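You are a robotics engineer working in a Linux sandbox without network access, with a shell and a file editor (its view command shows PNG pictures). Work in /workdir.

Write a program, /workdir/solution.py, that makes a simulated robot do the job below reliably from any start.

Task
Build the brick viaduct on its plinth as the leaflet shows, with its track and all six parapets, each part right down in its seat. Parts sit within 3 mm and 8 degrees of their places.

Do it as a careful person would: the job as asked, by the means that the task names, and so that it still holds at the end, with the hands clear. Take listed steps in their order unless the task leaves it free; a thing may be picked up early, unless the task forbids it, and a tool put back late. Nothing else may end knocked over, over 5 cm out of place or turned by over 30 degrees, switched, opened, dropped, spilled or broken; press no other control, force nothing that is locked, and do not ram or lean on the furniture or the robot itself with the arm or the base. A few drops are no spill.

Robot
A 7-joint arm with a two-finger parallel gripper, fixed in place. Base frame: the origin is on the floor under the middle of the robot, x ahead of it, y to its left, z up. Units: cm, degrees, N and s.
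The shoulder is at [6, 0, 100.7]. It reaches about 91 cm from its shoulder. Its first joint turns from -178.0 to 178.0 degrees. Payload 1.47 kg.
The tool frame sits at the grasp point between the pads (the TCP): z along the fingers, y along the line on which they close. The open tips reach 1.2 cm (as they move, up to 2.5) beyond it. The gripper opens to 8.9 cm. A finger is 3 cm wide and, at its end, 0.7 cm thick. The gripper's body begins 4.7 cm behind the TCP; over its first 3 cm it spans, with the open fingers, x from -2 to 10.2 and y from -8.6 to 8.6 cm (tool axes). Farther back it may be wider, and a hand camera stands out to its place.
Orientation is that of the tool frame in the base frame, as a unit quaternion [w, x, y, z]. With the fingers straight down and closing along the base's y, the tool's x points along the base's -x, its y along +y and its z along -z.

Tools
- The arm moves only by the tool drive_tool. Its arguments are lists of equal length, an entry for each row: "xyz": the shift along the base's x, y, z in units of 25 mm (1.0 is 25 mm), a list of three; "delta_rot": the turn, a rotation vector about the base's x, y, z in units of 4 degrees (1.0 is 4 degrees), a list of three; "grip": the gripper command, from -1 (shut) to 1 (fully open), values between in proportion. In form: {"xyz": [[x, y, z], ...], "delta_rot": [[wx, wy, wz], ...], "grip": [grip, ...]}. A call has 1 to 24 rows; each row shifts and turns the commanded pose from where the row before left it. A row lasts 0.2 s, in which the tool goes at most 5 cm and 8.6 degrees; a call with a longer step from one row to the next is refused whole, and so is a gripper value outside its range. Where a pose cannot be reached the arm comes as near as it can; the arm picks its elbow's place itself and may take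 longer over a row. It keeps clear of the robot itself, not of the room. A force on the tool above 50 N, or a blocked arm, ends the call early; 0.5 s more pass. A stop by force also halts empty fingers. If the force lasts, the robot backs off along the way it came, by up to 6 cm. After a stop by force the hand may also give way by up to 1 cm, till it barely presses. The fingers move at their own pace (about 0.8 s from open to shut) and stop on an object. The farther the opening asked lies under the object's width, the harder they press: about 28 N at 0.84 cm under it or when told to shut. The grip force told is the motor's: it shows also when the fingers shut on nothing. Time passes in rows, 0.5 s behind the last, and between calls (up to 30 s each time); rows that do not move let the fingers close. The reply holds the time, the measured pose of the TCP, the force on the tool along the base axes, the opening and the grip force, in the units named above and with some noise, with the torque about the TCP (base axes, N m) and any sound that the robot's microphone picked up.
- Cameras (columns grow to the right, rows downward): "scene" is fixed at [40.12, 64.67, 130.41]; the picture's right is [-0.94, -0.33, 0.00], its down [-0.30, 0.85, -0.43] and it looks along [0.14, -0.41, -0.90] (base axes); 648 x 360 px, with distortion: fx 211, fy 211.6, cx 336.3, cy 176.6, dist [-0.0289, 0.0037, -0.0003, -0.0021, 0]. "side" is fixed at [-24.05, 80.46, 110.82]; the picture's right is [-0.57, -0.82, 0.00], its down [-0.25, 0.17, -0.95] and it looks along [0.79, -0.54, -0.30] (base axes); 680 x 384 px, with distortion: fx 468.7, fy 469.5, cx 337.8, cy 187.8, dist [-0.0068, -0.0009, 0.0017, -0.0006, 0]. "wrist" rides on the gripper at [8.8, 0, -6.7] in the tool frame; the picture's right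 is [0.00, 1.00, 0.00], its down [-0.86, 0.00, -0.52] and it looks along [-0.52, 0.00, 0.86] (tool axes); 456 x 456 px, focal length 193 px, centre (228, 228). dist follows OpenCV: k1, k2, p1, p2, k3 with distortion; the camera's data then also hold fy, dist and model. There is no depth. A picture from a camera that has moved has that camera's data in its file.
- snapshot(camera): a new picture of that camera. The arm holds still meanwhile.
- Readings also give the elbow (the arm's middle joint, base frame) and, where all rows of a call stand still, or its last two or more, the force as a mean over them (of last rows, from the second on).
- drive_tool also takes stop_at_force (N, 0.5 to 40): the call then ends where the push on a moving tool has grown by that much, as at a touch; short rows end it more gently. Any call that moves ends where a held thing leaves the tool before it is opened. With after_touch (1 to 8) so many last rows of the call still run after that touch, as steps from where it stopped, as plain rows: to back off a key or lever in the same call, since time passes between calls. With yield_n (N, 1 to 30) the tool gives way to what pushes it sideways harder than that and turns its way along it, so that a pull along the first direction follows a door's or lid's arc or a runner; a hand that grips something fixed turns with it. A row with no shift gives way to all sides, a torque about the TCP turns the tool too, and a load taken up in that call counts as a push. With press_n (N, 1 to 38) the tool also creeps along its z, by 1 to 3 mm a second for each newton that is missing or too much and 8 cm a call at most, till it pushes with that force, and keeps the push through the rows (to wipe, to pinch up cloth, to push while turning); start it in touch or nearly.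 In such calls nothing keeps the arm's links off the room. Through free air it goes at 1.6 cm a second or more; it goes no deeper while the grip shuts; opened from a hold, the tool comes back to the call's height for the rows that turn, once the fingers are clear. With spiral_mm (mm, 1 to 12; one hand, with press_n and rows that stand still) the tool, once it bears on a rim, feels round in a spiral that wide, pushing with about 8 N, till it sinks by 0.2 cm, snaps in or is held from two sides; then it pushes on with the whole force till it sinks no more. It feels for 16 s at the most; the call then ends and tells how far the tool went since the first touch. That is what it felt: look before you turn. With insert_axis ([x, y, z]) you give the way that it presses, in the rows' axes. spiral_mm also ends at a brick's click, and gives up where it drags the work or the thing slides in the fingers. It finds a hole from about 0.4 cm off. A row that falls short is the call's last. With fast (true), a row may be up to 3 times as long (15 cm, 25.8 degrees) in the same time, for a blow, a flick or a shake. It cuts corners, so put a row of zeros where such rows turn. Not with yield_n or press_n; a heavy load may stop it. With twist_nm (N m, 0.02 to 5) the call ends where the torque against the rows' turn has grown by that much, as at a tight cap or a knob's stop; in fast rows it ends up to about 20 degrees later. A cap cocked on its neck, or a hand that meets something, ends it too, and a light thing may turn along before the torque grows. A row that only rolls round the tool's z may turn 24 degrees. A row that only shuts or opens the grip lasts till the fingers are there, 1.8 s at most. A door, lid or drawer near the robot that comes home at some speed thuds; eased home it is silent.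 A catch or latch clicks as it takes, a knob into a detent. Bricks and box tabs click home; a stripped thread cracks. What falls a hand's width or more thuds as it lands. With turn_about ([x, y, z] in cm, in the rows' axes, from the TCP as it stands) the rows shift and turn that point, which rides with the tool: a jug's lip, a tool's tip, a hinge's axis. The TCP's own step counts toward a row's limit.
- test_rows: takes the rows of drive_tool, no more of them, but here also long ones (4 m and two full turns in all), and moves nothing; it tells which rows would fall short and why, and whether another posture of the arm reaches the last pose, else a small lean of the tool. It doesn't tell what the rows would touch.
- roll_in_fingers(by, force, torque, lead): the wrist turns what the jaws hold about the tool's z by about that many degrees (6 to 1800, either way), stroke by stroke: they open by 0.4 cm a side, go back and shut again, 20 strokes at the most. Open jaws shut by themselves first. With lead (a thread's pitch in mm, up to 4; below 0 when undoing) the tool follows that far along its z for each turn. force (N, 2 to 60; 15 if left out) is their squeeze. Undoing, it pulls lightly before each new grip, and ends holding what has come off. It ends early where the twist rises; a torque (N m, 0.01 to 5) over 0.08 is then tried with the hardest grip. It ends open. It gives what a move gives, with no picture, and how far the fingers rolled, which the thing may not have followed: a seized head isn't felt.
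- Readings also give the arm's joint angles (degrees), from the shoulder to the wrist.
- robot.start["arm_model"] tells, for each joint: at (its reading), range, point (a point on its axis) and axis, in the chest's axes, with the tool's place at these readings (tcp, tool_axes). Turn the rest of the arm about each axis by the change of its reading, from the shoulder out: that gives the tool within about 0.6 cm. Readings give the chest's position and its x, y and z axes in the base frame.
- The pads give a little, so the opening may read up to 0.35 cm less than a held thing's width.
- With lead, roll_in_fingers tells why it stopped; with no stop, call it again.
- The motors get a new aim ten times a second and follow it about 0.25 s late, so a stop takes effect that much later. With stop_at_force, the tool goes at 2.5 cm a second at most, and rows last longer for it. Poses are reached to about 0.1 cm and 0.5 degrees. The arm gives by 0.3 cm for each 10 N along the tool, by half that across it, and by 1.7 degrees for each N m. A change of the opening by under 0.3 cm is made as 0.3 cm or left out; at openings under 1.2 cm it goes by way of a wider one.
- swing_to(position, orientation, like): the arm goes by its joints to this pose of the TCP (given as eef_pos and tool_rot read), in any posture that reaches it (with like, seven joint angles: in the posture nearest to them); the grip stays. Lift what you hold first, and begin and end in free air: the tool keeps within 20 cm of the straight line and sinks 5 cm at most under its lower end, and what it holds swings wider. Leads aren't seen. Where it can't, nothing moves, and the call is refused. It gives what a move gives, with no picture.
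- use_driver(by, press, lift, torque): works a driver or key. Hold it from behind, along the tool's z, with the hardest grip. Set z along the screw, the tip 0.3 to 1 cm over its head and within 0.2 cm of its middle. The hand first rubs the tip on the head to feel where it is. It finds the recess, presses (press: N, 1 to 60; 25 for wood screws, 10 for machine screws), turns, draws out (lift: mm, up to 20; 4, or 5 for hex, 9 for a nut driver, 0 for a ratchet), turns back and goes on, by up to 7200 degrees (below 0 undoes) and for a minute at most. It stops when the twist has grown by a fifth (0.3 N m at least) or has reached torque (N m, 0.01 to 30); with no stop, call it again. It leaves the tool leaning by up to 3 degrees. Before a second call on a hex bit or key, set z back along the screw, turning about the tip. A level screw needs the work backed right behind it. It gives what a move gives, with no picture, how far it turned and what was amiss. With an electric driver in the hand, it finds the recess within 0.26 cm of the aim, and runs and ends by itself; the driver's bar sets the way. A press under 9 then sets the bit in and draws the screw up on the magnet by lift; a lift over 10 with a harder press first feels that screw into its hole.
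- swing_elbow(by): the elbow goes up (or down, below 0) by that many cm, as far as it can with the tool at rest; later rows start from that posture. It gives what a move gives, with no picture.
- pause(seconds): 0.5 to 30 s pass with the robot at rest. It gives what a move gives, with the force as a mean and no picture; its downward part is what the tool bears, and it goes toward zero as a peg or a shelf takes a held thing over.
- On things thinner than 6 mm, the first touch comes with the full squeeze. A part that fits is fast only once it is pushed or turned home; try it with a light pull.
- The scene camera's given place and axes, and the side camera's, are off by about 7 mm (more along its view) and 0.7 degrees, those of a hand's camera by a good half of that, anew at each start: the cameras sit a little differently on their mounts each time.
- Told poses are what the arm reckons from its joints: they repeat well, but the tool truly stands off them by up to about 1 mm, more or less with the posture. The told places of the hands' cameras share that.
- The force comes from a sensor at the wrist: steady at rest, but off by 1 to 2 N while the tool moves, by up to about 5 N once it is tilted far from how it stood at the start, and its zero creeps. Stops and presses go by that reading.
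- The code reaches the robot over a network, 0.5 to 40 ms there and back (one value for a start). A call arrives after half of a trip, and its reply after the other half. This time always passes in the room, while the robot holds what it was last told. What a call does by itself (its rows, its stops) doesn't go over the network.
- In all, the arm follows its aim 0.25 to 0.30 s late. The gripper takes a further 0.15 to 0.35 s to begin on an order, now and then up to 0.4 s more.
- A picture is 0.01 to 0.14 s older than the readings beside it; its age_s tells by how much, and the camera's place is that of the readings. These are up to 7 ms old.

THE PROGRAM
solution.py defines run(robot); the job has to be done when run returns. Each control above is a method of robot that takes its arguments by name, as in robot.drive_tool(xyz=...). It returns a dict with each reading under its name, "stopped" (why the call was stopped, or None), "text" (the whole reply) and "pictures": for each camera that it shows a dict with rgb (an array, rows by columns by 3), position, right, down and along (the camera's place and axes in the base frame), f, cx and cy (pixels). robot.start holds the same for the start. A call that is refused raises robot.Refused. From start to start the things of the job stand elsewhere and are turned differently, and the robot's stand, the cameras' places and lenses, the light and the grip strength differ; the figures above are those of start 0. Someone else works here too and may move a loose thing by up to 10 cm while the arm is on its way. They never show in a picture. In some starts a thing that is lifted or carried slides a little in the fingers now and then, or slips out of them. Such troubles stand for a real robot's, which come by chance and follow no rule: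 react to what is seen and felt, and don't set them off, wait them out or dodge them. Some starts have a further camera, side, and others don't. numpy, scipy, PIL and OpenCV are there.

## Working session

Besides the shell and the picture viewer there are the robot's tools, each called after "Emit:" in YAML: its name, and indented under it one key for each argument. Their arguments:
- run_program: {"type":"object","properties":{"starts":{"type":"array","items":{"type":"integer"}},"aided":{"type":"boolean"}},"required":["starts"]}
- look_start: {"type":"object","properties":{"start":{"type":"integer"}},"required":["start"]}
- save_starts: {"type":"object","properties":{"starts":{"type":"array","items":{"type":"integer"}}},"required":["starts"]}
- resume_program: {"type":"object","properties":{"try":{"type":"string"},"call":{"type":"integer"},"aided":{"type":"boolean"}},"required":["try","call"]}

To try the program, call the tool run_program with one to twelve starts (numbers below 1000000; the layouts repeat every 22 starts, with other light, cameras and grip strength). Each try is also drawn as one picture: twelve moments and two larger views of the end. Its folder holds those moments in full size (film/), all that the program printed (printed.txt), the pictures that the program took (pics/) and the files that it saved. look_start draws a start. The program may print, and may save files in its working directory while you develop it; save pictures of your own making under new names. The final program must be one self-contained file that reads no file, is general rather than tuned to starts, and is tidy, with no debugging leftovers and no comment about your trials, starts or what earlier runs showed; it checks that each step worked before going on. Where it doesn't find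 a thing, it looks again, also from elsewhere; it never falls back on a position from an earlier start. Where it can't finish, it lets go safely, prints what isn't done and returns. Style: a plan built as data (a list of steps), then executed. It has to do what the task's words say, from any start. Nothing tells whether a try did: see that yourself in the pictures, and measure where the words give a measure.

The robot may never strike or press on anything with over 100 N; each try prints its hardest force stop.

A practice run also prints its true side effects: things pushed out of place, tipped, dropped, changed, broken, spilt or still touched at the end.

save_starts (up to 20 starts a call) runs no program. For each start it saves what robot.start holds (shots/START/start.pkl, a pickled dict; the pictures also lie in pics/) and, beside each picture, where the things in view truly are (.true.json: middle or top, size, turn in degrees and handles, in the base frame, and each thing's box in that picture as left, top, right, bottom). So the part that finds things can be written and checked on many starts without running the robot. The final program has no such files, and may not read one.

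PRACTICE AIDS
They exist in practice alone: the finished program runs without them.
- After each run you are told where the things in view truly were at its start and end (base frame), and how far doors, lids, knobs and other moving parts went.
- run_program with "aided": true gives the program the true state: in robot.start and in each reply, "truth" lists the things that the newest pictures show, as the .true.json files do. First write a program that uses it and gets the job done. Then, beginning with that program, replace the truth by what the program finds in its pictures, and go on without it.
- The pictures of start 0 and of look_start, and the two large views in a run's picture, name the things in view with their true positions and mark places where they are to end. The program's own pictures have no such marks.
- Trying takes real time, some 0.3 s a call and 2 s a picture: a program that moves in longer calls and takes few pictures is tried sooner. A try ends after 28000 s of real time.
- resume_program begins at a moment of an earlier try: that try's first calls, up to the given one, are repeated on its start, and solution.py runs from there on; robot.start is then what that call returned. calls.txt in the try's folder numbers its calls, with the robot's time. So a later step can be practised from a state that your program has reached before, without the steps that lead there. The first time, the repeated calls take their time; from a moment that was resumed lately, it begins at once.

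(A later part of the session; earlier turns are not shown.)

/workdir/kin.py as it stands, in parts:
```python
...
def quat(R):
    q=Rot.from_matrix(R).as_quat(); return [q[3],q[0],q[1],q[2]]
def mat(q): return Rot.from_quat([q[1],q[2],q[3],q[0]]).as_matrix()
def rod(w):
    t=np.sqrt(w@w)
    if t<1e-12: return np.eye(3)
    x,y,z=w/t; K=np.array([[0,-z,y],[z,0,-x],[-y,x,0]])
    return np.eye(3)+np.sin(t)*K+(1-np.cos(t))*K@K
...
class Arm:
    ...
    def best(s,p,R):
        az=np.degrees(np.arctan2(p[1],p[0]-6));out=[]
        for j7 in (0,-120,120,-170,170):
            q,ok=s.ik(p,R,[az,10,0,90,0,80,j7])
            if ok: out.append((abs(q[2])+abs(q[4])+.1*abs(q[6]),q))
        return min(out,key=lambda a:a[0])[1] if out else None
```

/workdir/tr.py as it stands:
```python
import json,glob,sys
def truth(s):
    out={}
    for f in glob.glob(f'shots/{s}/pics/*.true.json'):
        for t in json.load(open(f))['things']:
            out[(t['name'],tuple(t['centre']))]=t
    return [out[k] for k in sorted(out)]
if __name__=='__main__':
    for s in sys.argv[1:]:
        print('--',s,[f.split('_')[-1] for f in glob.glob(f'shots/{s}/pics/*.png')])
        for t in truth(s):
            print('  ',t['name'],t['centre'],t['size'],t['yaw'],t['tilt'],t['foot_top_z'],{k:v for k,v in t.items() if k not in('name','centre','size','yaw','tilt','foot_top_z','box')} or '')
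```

```bash
cd /workdir; cat > lay.py <<'E'
import sys,numpy as np
from tr import truth
for s in range(22):
    T=truth(s); tr=[t for t in T if 'track' in t['name']]
    c=np.mean([t['centre'][:2] for t in tr],0); y=np.radians(tr[0]['yaw']); u=np.array([np.cos(y),np.sin(y)]); v=np.array([-u[1],u[0]]); c=c+15.5*v
    print('--',s,'plinth',c.round(1),tr[0]['yaw'],'r',round(np.hypot(c[0]-6,c[1])))
    o=[]
    for t in T:
        if 'track' in t['name']: continue
        p=np.array(t['centre'][:2])-c
        o.append('%s(%.0f,%.0f,%.1f y%d t%d r%d)'%(t['name'].replace('viaduct ','')[:3],p@u,p@v,t['centre'][2],(t['yaw']-tr[0]['yaw']+180)%360-180,t['tilt'],np.hypot(t['centre'][0]-6,t['centre'][1])))
    print(' '.join(o))
E
python3 lay.py
```

```text
-- 0 plinth [59.4 31.8] -45.0 r 62
dec(-43,-13,75.7 y71 t22 r54) dec(-32,-15,75.8 y-53 t0 r48) dec(-22,-14,75.8 y90 t0 r46) par(26,-17,76.4 y0 t0 r59) par(26,-13,76.4 y0 t0 r62) par(23,5,76.0 y-108 t0 r75) par(45,-13,74.8 y-85 t0 r76) abu(-41,5,81.6 y135 t0 r69) abu(-25,-1,81.6 y-150 t0 r59) arc(32,-2,77.6 y0 t0 r74) arc(31,4,77.6 y-174 t0 r79) arc(43,-2,77.0 y-122 t9 r82) pie(-32,-5,80.6 y105 t0 r58) pie(-25,6,80.6 y-47 t0 r66)
-- 1 plinth [59.4 24.8] -45.0 r 59
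dec(-42,-12,75.8 y-12 t0 r48) dec(-30,-14,75.8 y90 t0 r42) dec(-22,-19,75.8 y73 t0 r35) par(26,-17,76.4 y0 t0 r59) par(26,-13,76.4 y0 t0 r62) par(37,-17,76.4 y0 t0 r69) par(39,-11,75.8 y-174 t55 r74) abu(-41,6,81.6 y-66 t0 r64) abu(-26,6,81.6 y112 t0 r61) arc(32,-2,77.6 y0 t0 r74) arc(26,6,77.6 y0 t0 r76) arc(37,7,77.6 y0 t0 r84) pie(-50,-5,76.4 y101 t90 r58) pie(-38,-2,80.6 y0 t0 r55)
-- 2 plinth [52.4 31.8] -45.0 r 56
dec(-45,-13,75.4 y42 t14 r54) dec(-31,-14,75.8 y90 t0 r45) dec(-22,-14,75.8 y90 t0 r42) par(26,-17,76.4 y0 t0 r52) par(37,-17,76.4 y0 t0 r61) par(37,-13,76.4 y0 t0 r63) par(42,-3,76.0 y-39 t0 r74) abu(-33,-4,81.6 y-98 t0 r56) abu(-39,6,81.6 y-117 t0 r67) arc(28,-3,77.6 y28 t0 r64) arc(25,7,77.6 y0 t0 r71) arc(37,7,77.6 y0 t0 r77) pie(-53,-4,76.4 y-84 t90 r66) pie(-23,3,80.6 y23 t0 r59)
-- 3 plinth [ 49.5 -24.5] -90.0 r 50
dec(-40,-18,75.8 y-4 t0 r29) dec(-30,-14,75.8 y90 t0 r30) dec(-22,-12,75.8 y88 t0 r31) par(26,-17,76.4 y0 t0 r56) par(45,-16,74.8 y68 t0 r74) par(37,-13,76.4 y0 t0 r69) par(26,-13,76.4 y0 t0 r58) abu(-54,-15,76.5 y120 t89 r41) abu(-39,5,81.6 y120 t0 r50) arc(37,-2,77.6 y159 t0 r74) arc(26,2,77.6 y-84 t0 r68) arc(37,6,77.6 y0 t0 r79) pie(-26,3,80.6 y103 t0 r46) pie(-33,4,80.6 y-4 t0 r48)
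-- 4 plinth [52.4 24.8] -45.0 r 53
dec(-44,-13,75.4 y86 t26 r47) dec(-35,-14,75.8 y13 t0 r40) dec(-22,-14,75.8 y90 t0 r36) par(26,-17,76.4 y0 t0 r52) par(26,-13,76.4 y0 t0 r55) par(46,-18,74.3 y-138 t89 r69) par(45,-5,74.8 y87 t0 r75) abu(-39,-2,81.6 y88 t0 r53) abu(-23,-3,81.6 y-38 t0 r47) arc(31,-2,77.6 y0 t0 r67) arc(26,6,77.6 y0 t0 r69) arc(42,6,77.0 y20 t9 r79) pie(-31,2,80.6 y-18 t0 r54) pie(-26,5,80.6 y-1 t0 r56)
-- 5 plinth [55.9 21.2] -45.0 r 54
dec(-40,-17,75.8 y-105 t0 r38) dec(-31,-14,75.8 y90 t0 r37) dec(-22,-14,75.8 y90 t0 r36) par(26,-17,76.4 y0 t0 r56) par(26,-13,76.4 y0 t0 r59) par(37,-17,76.4 y0 t0 r66) par(41,1,76.0 y-35 t0 r79) abu(-23,-5,81.6 y-31 t0 r45) abu(-31,7,81.6 y0 t0 r57) arc(32,-2,77.6 y0 t0 r70) arc(25,7,77.6 y0 t0 r72) arc(47,-7,76.4 y-74 t0 r79) pie(-35,-3,80.6 y-15 t0 r49) pie(-37,8,80.6 y-86 t0 r60)
-- 6 plinth [45.3 38.9] -45.0 r 55
dec(-43,-12,75.8 y67 t0 r60) dec(-31,-20,75.8 y84 t0 r47) dec(-22,-14,75.8 y90 t0 r46) par(26,-17,76.4 y0 t0 r46) par(37,-17,76.4 y0 t0 r53) par(41,-11,76.0 y-1 t0 r60) par(37,-4,76.0 y-97 t0 r63) abu(-30,-10,81.6 y-177 t0 r53) abu(-29,5,81.6 y76 t0 r66) arc(30,-7,77.6 y-99 t0 r57) arc(25,7,77.6 y0 t0 r66) arc(43,6,77.6 y86 t0 r74) pie(-41,1,80.6 y33 t0 r69) pie(-22,-4,80.6 y149 t0 r55)
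-- 7 plinth [45.3 38.9] -45.0 r 55
dec(-40,-15,75.8 y-49 t0 r56) dec(-31,-14,75.8 y90 t0 r51) dec(-22,-14,75.8 y90 t0 r46) par(26,-17,76.4 y0 t0 r46) par(26,-13,76.4 y0 t0 r49) par(37,-13,76.4 y0 t0 r56) par(46,-14,74.8 y63 t0 r61) abu(-39,6,81.6 y0 t0 r72) abu(-22,-1,81.6 y-173 t0 r57) arc(24,-3,77.6 y90 t0 r57) arc(25,7,77.6 y0 t0 r66) arc(46,11,76.4 y107 t0 r80) pie(-38,-4,80.6 y-171 t0 r63) pie(-32,3,80.6 y-157 t0 r66)
-- 8 plinth [ 49.5 -19.5] -90.0 r 48
dec(-32,-18,75.8 y-110 t0 r28) dec(-43,-16,75.8 y150 t0 r36) dec(-22,-14,75.8 y90 t0 r29) par(26,-17,76.4 y0 t0 r52) par(47,-17,74.8 y-51 t0 r71) par(26,-13,76.4 y0 t0 r54) par(46,-6,74.8 y-77 t0 r76) abu(-26,-5,81.6 y-6 t0 r38) abu(-32,6,81.6 y75 t0 r51) arc(30,-2,77.6 y71 t0 r64) arc(40,1,77.6 y42 t0 r73) arc(26,6,77.6 y0 t0 r67) pie(-35,-2,80.6 y1 t0 r44) pie(-24,5,80.6 y-150 t0 r48)
-- 9 plinth [52.4 24.8] -45.0 r 53
dec(-40,-20,75.8 y101 t0 r39) dec(-22,-14,75.8 y90 t0 r36) dec(-31,-2,75.8 y96 t0 r50) par(26,-17,76.4 y0 t0 r52) par(26,-13,76.4 y0 t0 r55) par(37,-13,76.4 y0 t0 r64) par(45,-4,74.8 y108 t0 r76) abu(-39,6,81.6 y0 t0 r61) abu(-24,-4,81.6 y86 t0 r47) arc(23,-1,77.6 y100 t0 r62) arc(31,-2,77.6 y0 t0 r67) arc(43,6,77.0 y41 t9 r81) pie(-45,-6,79.4 y21 t0 r53) pie(-23,8,80.6 y85 t0 r58)
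-- 10 plinth [52.4 31.8] -45.0 r 56
dec(-39,-19,75.8 y-108 t0 r46) dec(-31,-14,75.8 y90 t0 r45) dec(-22,-14,75.8 y90 t0 r42) par(26,-17,76.4 y0 t0 r52) par(26,-13,76.4 y0 t0 r55) par(37,-17,76.4 y0 t0 r61) par(46,-14,74.8 y86 t0 r69) abu(-24,-5,81.6 y-70 t0 r52) abu(-25,7,81.6 y145 t0 r63) arc(32,-2,77.6 y0 t0 r67) arc(25,7,77.6 y0 t0 r71) arc(40,0,77.6 y109 t0 r75) pie(-39,2,80.6 y-28 t0 r63) pie(-33,5,80.6 y95 t0 r64)
-- 11 plinth [38.2 38.9] -45.0 r 50
dec(-42,-12,75.8 y74 t0 r60) dec(-31,-14,75.8 y90 t0 r50) dec(-24,-3,75.8 y-2 t0 r55) par(37,-17,76.4 y0 t0 r46) par(32,-11,76.0 y-2 t0 r48) par(37,-13,76.4 y0 t0 r49) par(46,-3,74.8 y135 t0 r63) abu(-31,7,81.6 y0 t0 r66) abu(-24,5,81.6 y155 t0 r62) arc(24,-3,77.6 y13 t0 r50) arc(25,7,77.6 y0 t0 r60) arc(39,5,77.6 y173 t0 r64) pie(-33,-4,80.6 y-93 t0 r59) pie(-40,7,80.6 y0 t0 r72)
-- 12 plinth [55.9 21.2] -45.0 r 54
dec(-31,-14,75.8 y90 t0 r37) dec(-40,2,75.8 y-94 t0 r55) dec(-22,-14,75.8 y90 t0 r36) par(26,-17,76.4 y0 t0 r56) par(26,-13,76.4 y0 t0 r59) par(37,-17,76.4 y0 t0 r66) par(45,-5,74.3 y109 t89 r79) abu(-31,7,81.6 y0 t0 r57) abu(-24,-0,81.6 y-9 t0 r50) arc(24,-2,77.6 y151 t0 r65) arc(25,7,77.6 y0 t0 r72) arc(37,3,77.6 y175 t0 r78) pie(-33,0,80.6 y-92 t0 r51) pie(-23,8,80.6 y-95 t0 r58)
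-- 13 plinth [52.4 24.8] -45.0 r 53
dec(-43,-17,75.8 y175 t0 r42) dec(-30,-14,75.8 y90 t0 r39) dec(-22,-14,75.8 y90 t0 r36) par(26,-17,76.4 y0 t0 r52) par(37,-17,76.4 y0 t0 r62) par(33,-1,76.0 y-9 t0 r68) par(45,-12,75.1 y168 t87 r71) abu(-38,-2,81.6 y-90 t0 r52) abu(-25,4,81.6 y89 t0 r55) arc(24,-2,77.6 y104 t0 r61) arc(26,6,77.6 y0 t0 r69) arc(41,4,77.6 y82 t0 r78) pie(-41,-9,80.6 y-50 t0 r48) pie(-26,-3,80.6 y166 t0 r48)
-- 14 plinth [54.5  0.5] -90.0 r 49
dec(-22,-14,75.8 y90 t0 r41) dec(-30,-14,75.8 y90 t0 r46) dec(-40,-11,75.8 y174 t0 r55) par(37,-17,76.4 y0 t0 r48) par(26,-17,76.4 y0 t0 r40) par(37,-13,76.4 y0 t0 r51) par(26,-13,76.4 y0 t0 r43) abu(-32,4,81.6 y92 t0 r61) abu(-38,7,81.6 y0 t0 r67) arc(26,-2,77.6 y-140 t0 r53) arc(37,6,77.6 y0 t0 r66) arc(26,6,77.6 y0 t0 r60) pie(-37,-19,80.6 y-178 t0 r47) pie(-23,2,80.6 y49 t0 r55)
-- 15 plinth [55.9 21.2] -45.0 r 54
dec(-42,-20,75.8 y-20 t0 r37) dec(-31,-14,75.8 y90 t0 r37) dec(-22,-14,75.8 y90 t0 r36) par(26,-17,76.4 y0 t0 r56) par(37,-17,76.4 y0 t0 r66) par(46,-14,74.8 y78 t0 r75) par(40,-2,76.0 y118 t0 r77) abu(-36,-3,81.6 y-9 t0 r50) abu(-36,5,81.6 y-171 t0 r57) arc(26,-0,77.6 y-8 t0 r68) arc(25,7,77.6 y0 t0 r72) arc(37,6,77.6 y0 t0 r80) pie(-52,-5,75.0 y19 t90 r55) pie(-24,4,80.6 y93 t0 r54)
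-- 16 plinth [45.3 31.8] -45.0 r 51
dec(-44,-20,75.6 y-65 t18 r49) dec(-31,-14,75.8 y90 t0 r44) dec(-23,-12,75.8 y-92 t0 r41) par(26,-17,76.4 y0 t0 r45) par(37,-17,76.4 y0 t0 r54) par(25,-1,76.0 y48 t0 r57) par(37,-13,76.4 y0 t0 r56) abu(-39,6,81.6 y0 t0 r65) abu(-31,7,81.6 y0 t0 r62) arc(25,7,77.6 y0 t0 r64) arc(42,-4,77.0 y-26 t9 r66) arc(42,9,77.0 y-113 t9 r75) pie(-36,-4,80.6 y44 t0 r55) pie(-26,-2,80.6 y-126 t0 r52)
-- 17 plinth [48.8 28.3] -45.0 r 51
dec(-41,-19,75.8 y12 t0 r43) dec(-30,-19,75.8 y-102 t0 r37) dec(-22,-14,75.8 y90 t0 r38) par(26,-13,76.4 y0 t0 r51) par(37,-17,76.4 y0 t0 r58) par(37,-13,76.4 y0 t0 r60) par(37,-4,76.2 y93 t2 r65) abu(-41,7,81.6 y-98 t0 r65) abu(-25,0,81.6 y-52 t0 r52) arc(26,6,77.6 y0 t0 r67) arc(45,-2,77.0 y-156 t9 r73) arc(44,9,77.0 y-6 t9 r80) pie(-37,-5,80.6 y16 t0 r52) pie(-36,1,80.6 y82 t0 r57)
-- 18 plinth [38.2 38.9] -45.0 r 50
dec(-42,-19,75.8 y10 t0 r56) dec(-22,-19,75.8 y104 t0 r40) dec(-35,-2,75.8 y77 t0 r61) par(26,-17,76.4 y0 t0 r39) par(37,-13,76.4 y0 t0 r49) par(38,-2,76.0 y-96 t0 r58) par(47,-2,74.3 y62 t89 r64) abu(-25,-8,81.6 y92 t0 r51) abu(-31,7,81.6 y0 t0 r66) arc(26,-7,77.6 y-99 t0 r48) arc(25,7,77.6 y0 t0 r60) arc(37,6,77.6 y0 t0 r65) pie(-40,-11,80.6 y-108 t0 r59) pie(-22,-3,80.6 y88 t0 r54)
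-- 19 plinth [59.4 31.8] -45.0 r 62
dec(-39,-14,75.8 y90 t0 r51) dec(-31,-14,75.8 y90 t0 r48) dec(-21,-14,75.8 y115 t0 r46) par(26,-13,76.4 y0 t0 r62) par(37,-17,76.4 y0 t0 r68) par(37,-13,76.4 y0 t0 r70) par(46,-3,74.9 y144 t95 r83) abu(-40,-3,81.6 y-58 t0 r62) abu(-31,7,81.6 y100 t0 r68) arc(24,-3,77.6 y50 t0 r69) arc(25,7,77.6 y0 t0 r78) arc(39,4,77.6 y135 t0 r83) pie(-45,-17,79.4 y19 t0 r52) pie(-27,-1,80.6 y-180 t0 r60)
-- 20 plinth [48.8 28.3] -45.0 r 51
dec(-31,-14,75.8 y90 t0 r41) dec(-22,-16,75.8 y96 t0 r36) dec(-27,-4,75.8 y152 t0 r49) par(26,-13,76.4 y0 t0 r51) par(37,-17,76.4 y0 t0 r58) par(38,-11,76.0 y171 t0 r62) par(47,-13,74.8 y-62 t0 r68) abu(-42,-17,81.6 y14 t0 r45) abu(-38,7,81.6 y0 t0 r63) arc(32,-2,77.6 y0 t0 r63) arc(26,6,77.6 y0 t0 r67) arc(43,11,76.4 y120 t0 r81) pie(-45,-10,79.4 y-21 t0 r53) pie(-37,-13,80.6 y6 t0 r45)
-- 21 plinth [54.5  0.5] -90.0 r 49
dec(-44,-20,75.5 y34 t15 r53) dec(-32,-16,75.8 y-14 t0 r45) dec(-22,-14,75.8 y90 t0 r41) par(37,-17,76.4 y0 t0 r48) par(26,-17,76.4 y0 t0 r40) par(37,-13,76.4 y0 t0 r51) par(26,-13,76.4 y0 t0 r43) abu(-27,-0,81.6 y-83 t0 r55) abu(-38,7,81.6 y0 t0 r67) arc(46,-12,76.4 y79 t0 r58) arc(35,-1,77.6 y-147 t0 r58) arc(24,3,77.6 y111 t0 r56) pie(-21,0,80.6 y-8 t0 r53) pie(-24,8,80.6 y95 t0 r61)
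```

```bash
cd /workdir
cat > dev.py <<'E'
import sys,pickle,time
from kin import *
def pose(camaz,tilt=0):
    a=np.radians(camaz); x=np.array([np.cos(a),np.sin(a),0]); z=np.array([0,0,-1.]); y=np.cross(z,x)
    return np.column_stack([x,y,z])@rod(np.array([0,np.radians(tilt),0]))
class D:
    def __init__(s,robot,grip=1,st=None):
        s.r=robot; s.cur=robot.start; s.g=grip; s.log=[]
        s.arm=Arm(st or robot.start)
    @property
    def p(s): return np.array(s.cur['eef_pos'])
    @property
    def R(s): return mat(s.cur['tool_rot'])
    def show(s,n):
        c=s.cur; print(n,c['t'],c['eef_pos'],'F',c['wrist_force'],'T',c['ft_torque'],'w',c['width'],c['grip_force'],c['stopped'],{k:v for k,v in c.items() if k not in('t','eef_pos','wrist_force','ft_torque','width','grip_force','stopped','text','pictures','tool_rot','joint angles','elbow','chest position','chest axes','truth') and 'joints allow' not in k})
    def line(s,p,R=None,step=4.5,n=None,**k):
        p0=s.p; p=np.array(p,float); w=np.zeros(3) if R is None else np.degrees(Rot.from_matrix(R@s.R.T).as_rotvec())
        n=n or int(max(1,np.ceil(np.linalg.norm(p-p0)/step),np.ceil(np.linalg.norm(w)/8)))
        s.cur=s.r.drive_tool(xyz=[list((p-p0)/n/2.5)]*n,delta_rot=[list(w/n/4)]*n,grip=[s.g]*n,**k)
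    def rel(s,d,**k): s.line(s.p+d,**k)
    def grip(s,w):
        s.g=max(-1,min(1,w/8.89*2-1)); s.cur=s.r.drive_tool(xyz=[[0,0,0]],delta_rot=[[0,0,0]],grip=[s.g])
    def swing(s,p,R):
        q=s.arm.best(np.array(p,float),R); s.cur=s.r.swing_to(position=list(map(float,p)),orientation=quat(R),like=list(q))
    def go(s,p,R,hz=104):
        if s.p[2]<hz-1: s.line(np.r_[s.p[:2],hz])
        s.swing(np.r_[p[:2],max(hz,p[2])],R)
        s.line(p,R)
    def snap(s,n='',c='wrist'):
        r=s.r.snapshot(camera=c); s.log.append((n,c,r['pictures'][c],{k:v for k,v in s.cur.items() if k!='pictures'},r.get('truth'))); return r
    def truth(s,name,near,c='wrist'):
        r=s.snap(name,c); T=[t for t in r['truth'] if name in t['name']]
        t=min(T,key=lambda t:np.linalg.norm(np.array(t['centre'][:2])-near[:2])); print('   truth',t['name'],t['centre'],t['yaw'],t['tilt'],t['foot_top_z']); return t
    def save(s): pickle.dump(s.log,open('log.pkl','wb'))
E
cat > solution.py <<'E'
import sys; sys.path.insert(0,'/workdir')
from dev import *
def run(robot):
    d=D(robot); PL=np.array([54.47,0.41])
    d.grip(7.0); d.show('open7')
    d.go([56.1,23.5,92],pose(-41)); d.show('hover'); d.truth('pier',[56,23])
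    d.line([56.1,23.5,85.0],pose(-41),stop_at_force=10); d.show('down'); d.snap()
    d.grip(3.5); d.show('shut'); d.snap()
    d.rel([0,0,12]); d.show('lift'); d.truth('pier',[56,23])
    for off in [(0,0),(0.1,0),(0.2,0),(0.3,0),(0,.1),(0,.2),(0,.3),(0,-.1),(0,-.2),(-.1,0),(-.2,0)]:
        p=np.r_[PL+[0,4.5]+off,85+2.2+.5]
        if off==(0,0): d.go(p,pose(-90),hz=97)
        else: d.line(p,pose(-90))
        d.show(f'over{off}')
        if off==(0,0): d.truth('pier',p); d.snap(c='side')
        d.line(p-[0,0,1.8],pose(-90),n=12,stop_at_force=8); d.show('  in'); d.truth('pier',p)
        if off==(0,0): print(d.cur['text'])
        d.line(np.r_[d.p[:2],p[2]]); d.show('  out')
    d.save()
E
```

```text
(no output)
```

Emit:
run_program:
  starts: [14]
  aided: true

```text
start 14: the program ran to its end; ended at 62 s after 57 calls; force stops 0; side effects: vd pier1 is still touched; picture: runs/007_start14/film.png
truly, at the start (base frame, cm): viaduct abutment middle [61.0, 39.0, 81.6], turned -90.0 degrees; viaduct pier middle [35.0, 37.3, 80.6], turned 92.0 degrees; viaduct track middle [39.0, 9.0, 76.3], turned -90.0 degrees; viaduct abutment middle [58.6, 32.8, 81.6], turned 2.0 degrees; viaduct pier middle [56.1, 23.5, 80.6], turned -41.0 degrees; viaduct track middle [39.0, -8.0, 76.3], turned -90.0 degrees; viaduct arch middle [61.0, -25.0, 77.6], turned -90.0 degrees; deck slab middle [43.5, 40.5, 75.8], turned 84.0 degrees; parapet wall middle [37.5, -25.1, 76.4], turned -90.0 degrees; parapet wall middle [37.5, -36.9, 76.4], turned -90.0 degrees; viaduct arch middle [61.0, -36.5, 77.6], turned -90.0 degrees; deck slab middle [40.5, 31.0, 75.8], turned 0.0 degrees; parapet wall middle [41.5, -25.1, 76.4], turned -90.0 degrees; parapet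 wall middle [41.5, -36.9, 76.4], turned -90.0 degrees; viaduct arch middle [52.8, -26.0, 77.6], turned 130.0 degrees; deck slab middle [40.5, 22.5, 75.8], turned 0.0 degrees
truly, at the end (base frame, cm): viaduct abutment middle [61.0, 39.0, 81.6], turned -90.0 degrees; viaduct pier middle [35.0, 37.3, 80.6], turned 92.0 degrees; viaduct track middle [39.0, 9.0, 76.3], turned -90.0 degrees; viaduct abutment middle [58.6, 32.8, 81.6], turned 2.0 degrees; viaduct pier middle [54.3, 4.9, 83.2], turned -90.0 degrees; viaduct track middle [39.0, -8.0, 76.3], turned -90.0 degrees; viaduct arch middle [61.0, -25.0, 77.6], turned -90.0 degrees; deck slab middle [43.5, 40.5, 75.8], turned 84.0 degrees; parapet wall middle [37.5, -25.1, 76.4], turned -90.0 degrees; parapet wall middle [37.5, -36.9, 76.4], turned -90.0 degrees; viaduct arch middle [61.0, -36.5, 77.6], turned -90.0 degrees; deck slab middle [40.5, 31.0, 75.8], turned 0.0 degrees; parapet wall middle [41.5, -25.1, 76.4], turned -90.0 degrees; parapet wall middle [41.5, -36.9, 76.4], turned -90.0 degrees; viaduct arch middle [52.8, -26.0, 77.6], turned 130.0 degrees; deck slab middle [40.5, 22.5, 75.8], turned 0.0 degrees
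0.0, -0.02] w 4.88 27.9 None {}
  in 49.1 [54.55, 4.8, 87.27] F [-0.2, -0.6, 0.3] T [0.07, 0.05, -0.01] w 4.88 27.8 stopped in row 8: the force on the tool changed by as much as was asked; the commanded pose now lies on the row's line, as far along as the tool got {'stopped in row 8': "the force on the tool changed by as much as was asked; the commanded pose now lies on the row's line, as far along as the tool got"}
   truth viaduct pier [54.5, 4.8, 82.9] -90.0 1 [77.4, 88.3]
  out 49.9 [54.45, 4.74, 87.64] F [0.1, -0.2, -1.4] T [0.03, 0.01, -0.01] w 4.88 27.5 None {}
over(0, -0.2) 50.7 [54.47, 4.78, 87.72] F [0.3, -0.2, -1.5] T [0.02, 0.04, -0.02] w 4.88 28.0 None {}
  in 52.7 [54.55, 4.74, 87.26] F [0.3, -0.4, 0.0] T [0.06, 0.07, 0.0] w 4.88 28.2 stopped in row 8: the force on the tool changed by as much as was asked; the commanded pose now lies on the row's line, as far along as the tool got {'stopped in row 8': "the force on the tool changed by as much as was asked; the commanded pose now lies on the row's line, as far along as the tool got"}
   truth viaduct pier [54.5, 4.7, 82.9] -90.0 0 [77.4, 88.3]
  out 53.5 [54.49, 4.73, 87.73] F [0.2, -0.3, -1.3] T [0.03, 0.04, -0.01] w 4.88 28.0 None {}
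over(-0.1, 0) 54.2 [54.33, 4.9, 87.67] F [0.2, -0.4, -1.5] T [0.06, 0.03, -0.02] w 4.88 27.8 None {}
  in 57.3 [54.41, 4.96, 86.47] F [1.0, 0.2, 0.7] T [0.03, -0.03, 0.0] w 4.88 27.7 stopped in row 12: the force on the tool changed by as much as was asked; the commanded pose now lies on the row's line, as far along as the tool got {'stopped in row 12': "the force on the tool changed by as much as was asked; the commanded pose now lies on the row's line, as far along as the tool got"}
   truth viaduct pier [54.4, 5.0, 82.1] -90.0 0 [76.6, 87.5]
  out 58.1 [54.24, 4.89, 87.68] F [0.5, -0.3, -1.2] T [0.04, 0.07, -0.01] w 4.88 28.1 None {}
over(-0.2, 0) 58.9 [54.45, 4.93, 87.7] F [0.4, 0.0, -1.3] T [0.0, 0.06, -0.01] w 4.88 27.8 None {}
  in 60.9 [54.3, 4.9, 87.26] F [-0.2, -0.4, 0.5] T [0.03, 0.1, -0.01] w 4.88 27.8 stopped in row 8: the force on the tool changed by as much as was asked; the commanded pose now lies on the row's line, as far along as the tool got {'stopped in row 8': "the force on the tool changed by as much as was asked; the commanded pose now lies on the row's line, as far along as the tool got"}
   truth viaduct pier [54.3, 4.9, 82.9] -90.0 0 [77.4, 88.3]
  out 61.7 [54.28, 4.9, 87.6] F [0.3, -0.1, -0.8] T [0.01, 0.05, -0.02] w 4.88 28.0 None {}
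```

```bash
cd /workdir; cut -c1-130 runs/007_start14/printed.txt; grep -n -A3 "in 2[0-9]\.\|in 1[0-9]\." runs/007_start14/printed.txt | cut -c1-900 | head -12; tail -22 runs/007_start14/calls.txt | cut -c1-200
```

```text
open7 1.2 [25.89, -29.14, 104.55] F [0.0, 0.0, 0.0] T [0.0, 0.0, 0.0] w 7.0 0.2 None {'mean force': [-0.02, 0.01, 0.07]}
hover 6.2 [56.05, 23.55, 92.0] F [0.1, -0.1, 0.0] T [0.02, 0.02, -0.02] w 7.0 0.0 None {}
   truth viaduct pier [56.1, 23.5, 80.6] -41.0 0 [75.2, 86.1]
down 9.6 [56.12, 23.46, 85.0] F [0.1, 0.1, 0.1] T [-0.01, 0.02, -0.01] w 7.0 0.0 None {}
shut 11.0 [56.12, 23.54, 85.04] F [-0.5, -0.2, 0.2] T [0.03, -0.03, 0.0] w 4.88 28.2 None {'mean force': [-0.31, -0.05, 0.32]}
lift 12.2 [56.1, 23.52, 97.01] F [0.1, -0.3, -1.2] T [0.03, 0.02, -0.01] w 4.88 27.4 None {}
   truth viaduct pier [56.1, 23.5, 92.6] -41.0 0 [87.2, 98.1]
over(0, 0) 15.5 [54.49, 4.95, 87.74] F [0.4, 0.1, -0.6] T [0.0, 0.05, -0.01] w 4.88 28.2 None {}
   truth viaduct pier [54.5, 4.9, 83.3] -90.0 0 [77.9, 88.8]
  in 18.6 [54.48, 4.96, 86.45] F [0.4, 0.4, 0.6] T [0.05, 0.03, 0.01] w 4.88 27.4 stopped in row 12: the force on the tool changed
   truth viaduct pier [54.5, 5.0, 82.1] -90.0 0 [76.6, 87.5]
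t: 18.6
eef_pos: [54.48, 4.96, 86.45]
tool_rot: [0.0, -0.705, 0.71, 0.001]
wrist_force: [0.4, 0.4, 0.6]
ft_torque: [0.05, 0.03, 0.01]
width: 4.88
grip_force: 27.4
joint angles: [11.9, 10.8, -6.2, 121.6, 1.6, 47.7, 95.0]
elbow: [16.51, 1.6, 128.5]
joints allow a turn about the tool's z of: [80.0, -270.0]
chest position: [0.0, -0.01, 100.72]
chest axes: [[1.0, 0.0, 0.0], [0.0, 1.0, 0.0], [0.0, 0.0, 1.0]]
stopped in row 12: the force on the tool changed by as much as was asked; the commanded pose now lies on the row's line, as far al
  out 19.5 [54.37, 4.89, 87.67] F [0.2, -0.4, -1.0] T [0.06, 0.02, -0.01] w 4.88 28.2 None {}
over(0.1, 0) 21.1 [54.63, 4.97, 87.8] F [-0.2, -0.1, -0.6] T [0.01, -0.02, -0.01] w 4.88 28.0 None {}
  in 24.2 [54.54, 4.95, 86.45] F [-0.2, -0.3, 0.5] T [0.03, 0.04, 0.0] w 4.88 27.6 stopped in row 12: the force on the tool change
   truth viaduct pier [54.5, 5.0, 82.1] -90.0 1 [76.6, 87.5]
  out 25.0 [54.47, 4.93, 87.69] F [-0.1, 0.0, -1.1] T [0.01, -0.01, -0.01] w 4.88 27.6 None {}
over(0.2, 0) 25.9 [54.73, 4.88, 87.72] F [0.0, -0.2, -1.2] T [0.04, 0.01, -0.01] w 4.88 28.3 None {}
  in 28.1 [54.84, 4.92, 87.24] F [0.1, -0.1, 0.7] T [0.01, 0.04, 0.0] w 4.88 27.5 stopped in row 8: the force on the tool changed 
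   truth viaduct pier [54.9, 4.9, 82.8] -90.0 0 [77.4, 88.3]
  out 28.9 [54.71, 4.87, 87.68] F [-0.2, 0.1, -0.8] T [-0.02, 0.01, -0.02] w 4.88 27.7 None {}
over(0.3, 0) 29.6 [54.81, 4.9, 87.66] F [0.2, -0.1, -1.1] T [0.02, 0.03, -0.01] w 4.88 28.2 None {}
  in 31.8 [54.89, 4.95, 87.24] F [0.2, 0.1, -0.1] T [0.03, -0.01, -0.01] w 4.88 27.5 stopped in row 8: the force on the tool chang
   truth viaduct pier [54.9, 5.0, 82.8] -90.0 1 [77.3, 88.3]
  out 32.6 [54.82, 4.93, 87.66] F [0.1, -0.3, -1.1] T [0.04, 0.02, -0.02] w 4.88 27.8 None {}
over(0, 0.1) 34.1 [54.51, 5.06, 87.62] F [0.2, -0.5, -1.0] T [0.08, 0.03, -0.01] w 4.88 28.4 None {}
  in 37.3 [54.54, 5.03, 86.47] F [0.1, -0.2, 0.5] T [-0.01, 0.09, -0.02] w 4.88 28.0 stopped in row 12: the force on the tool chan
   truth viaduct pier [54.5, 5.0, 82.1] -90.0 0 [76.6, 87.5]
  out 38.1 [54.47, 5.01, 87.76] F [0.2, -0.3, -1.0] T [0.05, 0.03, -0.01] w 4.88 28.1 None {}
over(0, 0.2) 38.9 [54.41, 5.1, 87.59] F [0.0, -0.2, -1.2] T [0.04, -0.01, -0.01] w 4.88 28.0 None {}
  in 41.8 [54.51, 5.06, 86.44] F [-0.7, -0.9, 0.4] T [-0.03, 0.14, 0.01] w 4.88 27.5 stopped in row 12: the force on the tool chan
   truth viaduct pier [54.5, 5.1, 82.1] -90.0 0 [76.6, 87.5]
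  out 42.6 [54.53, 5.08, 87.65] F [0.2, -0.5, -1.2] T [0.08, 0.04, -0.01] w 4.88 27.6 None {}
over(0, 0.3) 43.4 [54.52, 5.22, 87.79] F [0.1, -0.3, -0.8] T [0.05, 0.02, -0.01] w 4.88 27.8 None {}
  in 45.5 [54.55, 5.28, 87.26] F [-0.4, -0.2, 0.0] T [0.06, 0.03, -0.01] w 4.88 28.2 stopped in row 8: the force on the tool chang
   truth viaduct pier [54.5, 5.3, 82.9] -90.0 0 [77.4, 88.3]
  out 46.2 [54.52, 5.28, 87.64] F [0.4, -0.1, -1.3] T [0.02, 0.05, 0.0] w 4.88 28.1 None {}
over(0, -0.1) 47.0 [54.43, 4.8, 87.7] F [-0.1, -0.1, -1.2] T [0.01, 0.0, -0.02] w 4.88 27.9 None {}
  in 49.1 [54.55, 4.8, 87.27] F [-0.2, -0.6, 0.3] T [0.07, 0.05, -0.01] w 4.88 27.8 stopped in row 8: the force on the tool change
   truth viaduct pier [54.5, 4.8, 82.9] -90.0 1 [77.4, 88.3]
  out 49.9 [54.45, 4.74, 87.64] F [0.1, -0.2, -1.4] T [0.03, 0.01, -0.01] w 4.88 27.5 None {}
over(0, -0.2) 50.7 [54.47, 4.78, 87.72] F [0.3, -0.2, -1.5] T [0.02, 0.04, -0.02] w 4.88 28.0 None {}
  in 52.7 [54.55, 4.74, 87.26] F [0.3, -0.4, 0.0] T [0.06, 0.07, 0.0] w 4.88 28.2 stopped in row 8: the force on the tool changed 
   truth viaduct pier [54.5, 4.7, 82.9] -90.0 0 [77.4, 88.3]
  out 53.5 [54.49, 4.73, 87.73] F [0.2, -0.3, -1.3] T [0.03, 0.04, -0.01] w 4.88 28.0 None {}
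over(-0.1, 0) 54.2 [54.33, 4.9, 87.67] F [0.2, -0.4, -1.5] T [0.06, 0.03, -0.02] w 4.88 27.8 None {}
  in 57.3 [54.41, 4.96, 86.47] F [1.0, 0.2, 0.7] T [0.03, -0.03, 0.0] w 4.88 27.7 stopped in row 12: the force on the tool changed
   truth viaduct pier [54.4, 5.0, 82.1] -90.0 0 [76.6, 87.5]
  out 58.1 [54.24, 4.89, 87.68] F [0.5, -0.3, -1.2] T [0.04, 0.07, -0.01] w 4.88 28.1 None {}
over(-0.2, 0) 58.9 [54.45, 4.93, 87.7] F [0.4, 0.0, -1.3] T [0.0, 0.06, -0.01] w 4.88 27.8 None {}
  in 60.9 [54.3, 4.9, 87.26] F [-0.2, -0.4, 0.5] T [0.03, 0.1, -0.01] w 4.88 27.8 stopped in row 8: the force on the tool changed 
   truth viaduct pier [54.3, 4.9, 82.9] -90.0 0 [77.4, 88.3]
  out 61.7 [54.28, 4.9, 87.6] F [0.3, -0.1, -0.8] T [0.01, 0.05, -0.02] w 4.88 28.0 None {}
10:  in 18.6 [54.48, 4.96, 86.45] F [0.4, 0.4, 0.6] T [0.05, 0.03, 0.01] w 4.88 27.4 stopped in row 12: the force on the tool changed by as much as was asked; the commanded pose now lies on the row's line, as far along as the tool got {'stopped in row 12': "the force on the tool changed by as much as was asked; the commanded pose now lies on the row's line, as far along as the tool got"}
11-   truth viaduct pier [54.5, 5.0, 82.1] -90.0 0 [76.6, 87.5]
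12-t: 18.6
13-eef_pos: [54.48, 4.96, 86.45]
--
27:  in 24.2 [54.54, 4.95, 86.45] F [-0.2, -0.3, 0.5] T [0.03, 0.04, 0.0] w 4.88 27.6 stopped in row 12: the force on the tool changed by as much as was asked; the commanded pose now lies on the row's line, as far along as the tool got {'stopped in row 12': "the force on the tool changed by as much as was asked; the commanded pose now lies on the row's line, as far along as the tool got"}
28-   truth viaduct pier [54.5, 5.0, 82.1] -90.0 1 [76.6, 87.5]
29-  out 25.0 [54.47, 4.93, 87.69] F [-0.1, 0.0, -1.1] T [0.01, -0.01, -0.01] w 4.88 27.6 None {}
30-over(0.2, 0) 25.9 [54.73, 4.88, 87.72] F [0.0, -0.2, -1.2] T [0.04, 0.01, -0.01] w 4.88 28.3 None {}
31:  in 28.1 [54.84, 4.92, 87.24] F [0.1, -0.1, 0.7] T [0.01, 0.04, 0.0] w 4.88 27.5 stopped in row 8: the force on the tool changed by as much as was asked; the commanded pose now lies on the row's line, as far along as the tool got {'stopped in row 8': "the force on the tool changed by as much as was asked; the commanded pose now lies on the row's line, as far along as the tool got"}
32-   truth viaduct pier [54.9, 4.9, 82.8] -90.0 0 [77.4, 88.3]
33-  out 28.9 [54.71, 4.87, 87.68] F [-0.2, 0.1, -0.8] T [-0.02, 0.01, -0.02] w 4.88 27.7 None {}
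36 41.8 s snapshot
37 42.6 s drive_tool
38 43.4 s drive_tool
39 45.5 s drive_tool
40 45.5 s snapshot
41 46.2 s drive_tool
42 47.0 s drive_tool
43 49.1 s drive_tool
44 49.1 s snapshot
45 49.9 s drive_tool
46 50.7 s drive_tool
47 52.7 s drive_tool
48 52.7 s snapshot
49 53.5 s drive_tool
50 54.2 s drive_tool
51 57.3 s drive_tool
52 57.3 s snapshot
53 58.1 s drive_tool
54 58.9 s drive_tool
55 60.9 s drive_tool
56 60.9 s snapshot
57 61.7 s drive_tool
```

```bash
cd /workdir; python3 - <<'E'
import re
s=open('dev.py').read()
s=s.replace("s.arm=Arm(st or robot.start)","s.arm=Arm(st or robot.start); s.cp=s.p; s.cR=s.R")
s=s.replace("""p0=s.p; p=np.array(p,float); w=np.zeros(3) if R is None else np.degrees(Rot.from_matrix(R@s.R.T).as_rotvec())""","""p0=s.cp; p=np.array(p,float); w=np.zeros(3) if R is None else np.degrees(Rot.from_matrix(R@s.cR.T).as_rotvec())""")
s=s.replace("""grip=[s.g]*n,**k)
""","""grip=[s.g]*n,**k)
        s.cp=p; s.cR=s.cR if R is None else R
        if s.cur['stopped'] and np.linalg.norm(p-p0)>0:
            u=(p-p0)/np.linalg.norm(p-p0); s.cp=p0+u*((s.p-p0)@u)
        if k.get('press_n'): s.cp=s.p; s.cR=s.R
""")
s=s.replace("s.line(s.p+d,**k)","s.line(s.cp+d,**k)")
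s=s.replace("like=list(q))","like=list(q)); s.cp=np.array(p,float); s.cR=R")
s=s.replace("s.line(np.r_[s.p[:2],hz])","s.line(np.r_[s.cp[:2],hz])")
s=s.replace("c['stopped'],{k:v","(c['stopped'] or '')[:18],{k:v").replace("and 'joints allow' not in k","and 'joints allow' not in k and 'stopped' not in k")
open('dev.py','w').write(s)
E
cat > solution.py <<'E'
import sys; sys.path.insert(0,'/workdir')
from dev import *
def tip(w): return 1.2+5.5*np.sqrt(1-((3.5465-(8.89-w)/2)/5.5)**2)-4.204
PL=np.array([54.5,0.5])
def run(robot):
    d=D(robot)
    def pick(name,xy,camaz,w,tipz,op=1.6):
        d.grip(min(8.89,w+op)); d.go([*xy,tipz+tip(w)+8],pose(camaz)); d.snap(name)
        d.line([*xy,tipz+tip(w)],pose(camaz),stop_at_force=6); d.show(name+' down')
        d.grip(max(0,w-1.2)); d.show('  shut'); d.snap(name)
        d.rel([0,0,3]); d.snap(name); d.line([*xy,104]); 
        return tipz+tip(w)
    def place(name,u,v,camaz,z,depth,w,offs=(),op=1.0):
        p=np.r_[PL+[v,-u],z]
        d.go(p+[0,0,depth+.5],pose(camaz)); d.truth(name,p)
        for o in list(offs)+[(0,0)]:
            q=p+[o[1],-o[0],0]
            d.line(q+[0,0,depth+.4]); d.line(q-[0,0,.4],n=int(4+depth*2),stop_at_force=6); print('   off',o,'at',(d.p-p).round(2),d.cur['wrist_force'],bool(d.cur['stopped']))
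            if o!=(0,0): d.line(q+[0,0,depth+.4])
        d.grip(w+op); d.rel([0,0,4]); d.truth(name,p); d.snap(name,'side')
    z=pick('abut',(58.6,32.8),2,5.2,85.3); place('abut',14.5,0,90,z+1.4,.8,5.2)
    z=pick('abut',(61,39),-90,5.2,85.3); place('abut',-14.5,0,-90,z+1.4,.8,5.2)
    z=pick('pier',(56.1,23.5),-41,4.9,83); place('pier',4.5,0,90,z+1.4,.8,4.9)
    z=pick('pier',(35,37.3),92,4.9,83); place('pier',-4.5,0,90,z+1.4,.8,4.9)
    O=[(.15,0),(.3,0),(-.15,0),(-.3,0),(0,.15),(0,.3),(0,-.15),(0,-.3)]
    z=pick('arch',(52.8,-26),-50,4,77.6); place('arch',0,0,-90,z+7.5,4.8,4,O)
    z=pick('arch',(61,-25),-90,4,77.6); place('arch',9,0,90,z+7.5,4.8+2,4)
    z=pick('arch',(61,-36.5),-90,4,77.6); place('arch',-9,0,-90,z+7.5,4.8+2,4)
    z=pick('deck',(40.5,22.5),0,5.6,75.4); place('deck',0,0,-90,z+11.9,.4,5.6,O)
    z=pick('deck',(40.5,31),0,5.6,75.4); place('deck',9,0,90,z+11.9,2.4,5.6)
    z=pick('deck',(43.5,40.5),84,5.6,75.4); place('deck',-9,0,-90,z+11.9,2.4,5.6)
    d.save()
E
```

```text
(no output)
```

Emit:
run_program:
  starts: [14]
  aided: true

```text
start 14: the program crashed; ended at 26 s after 21 calls; force stops 0; side effects: none; picture: runs/008_start14/film.png
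truly, at the start (base frame, cm): viaduct abutment middle [61.0, 39.0, 81.6], turned -90.0 degrees; viaduct pier middle [35.0, 37.3, 80.6], turned 92.0 degrees; viaduct track middle [39.0, 9.0, 76.3], turned -90.0 degrees; viaduct abutment middle [58.6, 32.8, 81.6], turned 2.0 degrees; viaduct pier middle [56.1, 23.5, 80.6], turned -41.0 degrees; viaduct track middle [39.0, -8.0, 76.3], turned -90.0 degrees; viaduct arch middle [61.0, -25.0, 77.6], turned -90.0 degrees; deck slab middle [43.5, 40.5, 75.8], turned 84.0 degrees; parapet wall middle [37.5, -25.1, 76.4], turned -90.0 degrees; parapet wall middle [37.5, -36.9, 76.4], turned -90.0 degrees; viaduct arch middle [61.0, -36.5, 77.6], turned -90.0 degrees; deck slab middle [40.5, 31.0, 75.8], turned 0.0 degrees; parapet wall middle [41.5, -25.1, 76.4], turned -90.0 degrees; parapet wall middle [41.5, -36.9, 76.4], turned -90.0 degrees; viaduct arch middle [52.8, -26.0, 77.6], turned 130.0 degrees; deck slab middle [40.5, 22.5, 75.8], turned 0.0 degrees
truly, at the end (base frame, cm): viaduct abutment middle [61.0, 39.0, 81.6], turned -90.0 degrees; viaduct pier middle [35.0, 37.3, 80.6], turned 92.0 degrees; viaduct track middle [39.0, 9.0, 76.3], turned -90.0 degrees; viaduct abutment middle [54.5, -14.0, 83.0], turned 90.0 degrees; viaduct pier middle [56.1, 23.5, 80.6], turned -41.0 degrees; viaduct track middle [39.0, -8.0, 76.3], turned -90.0 degrees; viaduct arch middle [61.0, -25.0, 77.6], turned -90.0 degrees; deck slab middle [43.5, 40.5, 75.8], turned 84.0 degrees; parapet wall middle [37.5, -25.1, 76.4], turned -90.0 degrees; parapet wall middle [37.5, -36.9, 76.4], turned -90.0 degrees; viaduct arch middle [61.0, -36.5, 77.6], turned -90.0 degrees; deck slab middle [40.5, 31.0, 75.8], turned 0.0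 degrees; parapet wall middle [41.5, -25.1, 76.4], turned -90.0 degrees; parapet wall middle [41.5, -36.9, 76.4], turned -90.0 degrees; viaduct arch middle [52.8, -26.0, 77.6], turned 130.0 degrees; deck slab middle [40.5, 22.5, 75.8], turned 0.0 degrees
abut down 9.5 [58.62, 32.82, 87.6] F [0.1, 0.1, 0.4] T [0.0, 0.01, 0.0] w 6.8 0.0  {}
  shut 11.7 [58.63, 32.83, 87.62] F [-0.2, -0.2, 2.2] T [-0.04, 0.06, -0.01] w 5.2 27.4  {'mean force': [-0.01, 0.02, 0.69]}
   truth viaduct abutment [54.5, -14.0, 84.3] 90.0 0 [77.8, 90.8]
   off (0, 0) at [ 0.06 -0.02  0.1 ] [-0.1, -0.1, 0.0] True
   truth viaduct abutment [54.5, -14.0, 83.0] 90.0 0 [76.6, 89.5]
Traceback (most recent call last):
  File "solution.py", line 22, in run
    z=pick('abut',(61,39),-90,5.2,85.3); place('abut',-14.5,0,-90,z+1.4,.8,5.2)
  File "solution.py", line 8, in pick
    d.grip(min(8.89,w+op)); d.go([*xy,tipz+tip(w)+8],pose(camaz)); d.snap(name)
                            ~~~~^^^^^^^^^^^^^^^^^^^^^^^^^^^^^^^^^
  File "/workdir/dev.py", line 31, in go
    s.swing(np.r_[p[:2],max(hz,p[2])],R)
    ~~~~~~~^^^^^^^^^^^^^^^^^^^^^^^^^^^^^
  File "/workdir/dev.py", line 28, in swing
    q=s.arm.best(np.array(p,float),R); s.cur=s.r.swing_to(position=list(map(float,p)),orientation=quat(R),like=list(q)); s.cp=np.array(p,float); s.cR=R
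                                                                                                               ~~~~^^^
TypeError: 'NoneType' object is not iterable
```

```bash
cd /workdir; python3 - <<'E'
s=open('dev.py').read()
s=s.replace("""        if s.p[2]<hz-1: s.line(np.r_[s.cp[:2],hz])
        s.swing(np.r_[p[:2],max(hz,p[2])],R)
""","""        if s.p[2]<hz-1: s.line(s.high(s.cp,hz))
        s.swing(s.high(p,max(hz,p[2])),R)
""")
s=s.replace("    def snap(","""    def high(s,p,hz):
        d=np.array(p[:2])-[6,0]; r=np.linalg.norm(d); m=np.sqrt(63**2-(hz+24.7-100.7)**2)+7.6
        return np.r_[[6,0]+d*min(1,m/r),hz]
    def snap(""")
open('dev.py','w').write(s)
s=open('solution.py').read()
s=s.replace("d.rel([0,0,3]); d.snap(name); d.line([*xy,104]);","d.rel([0,0,3]); d.snap(name); d.rel([0,0,9]);")
open('solution.py','w').write(s)
E
```

```text
(no output)
```

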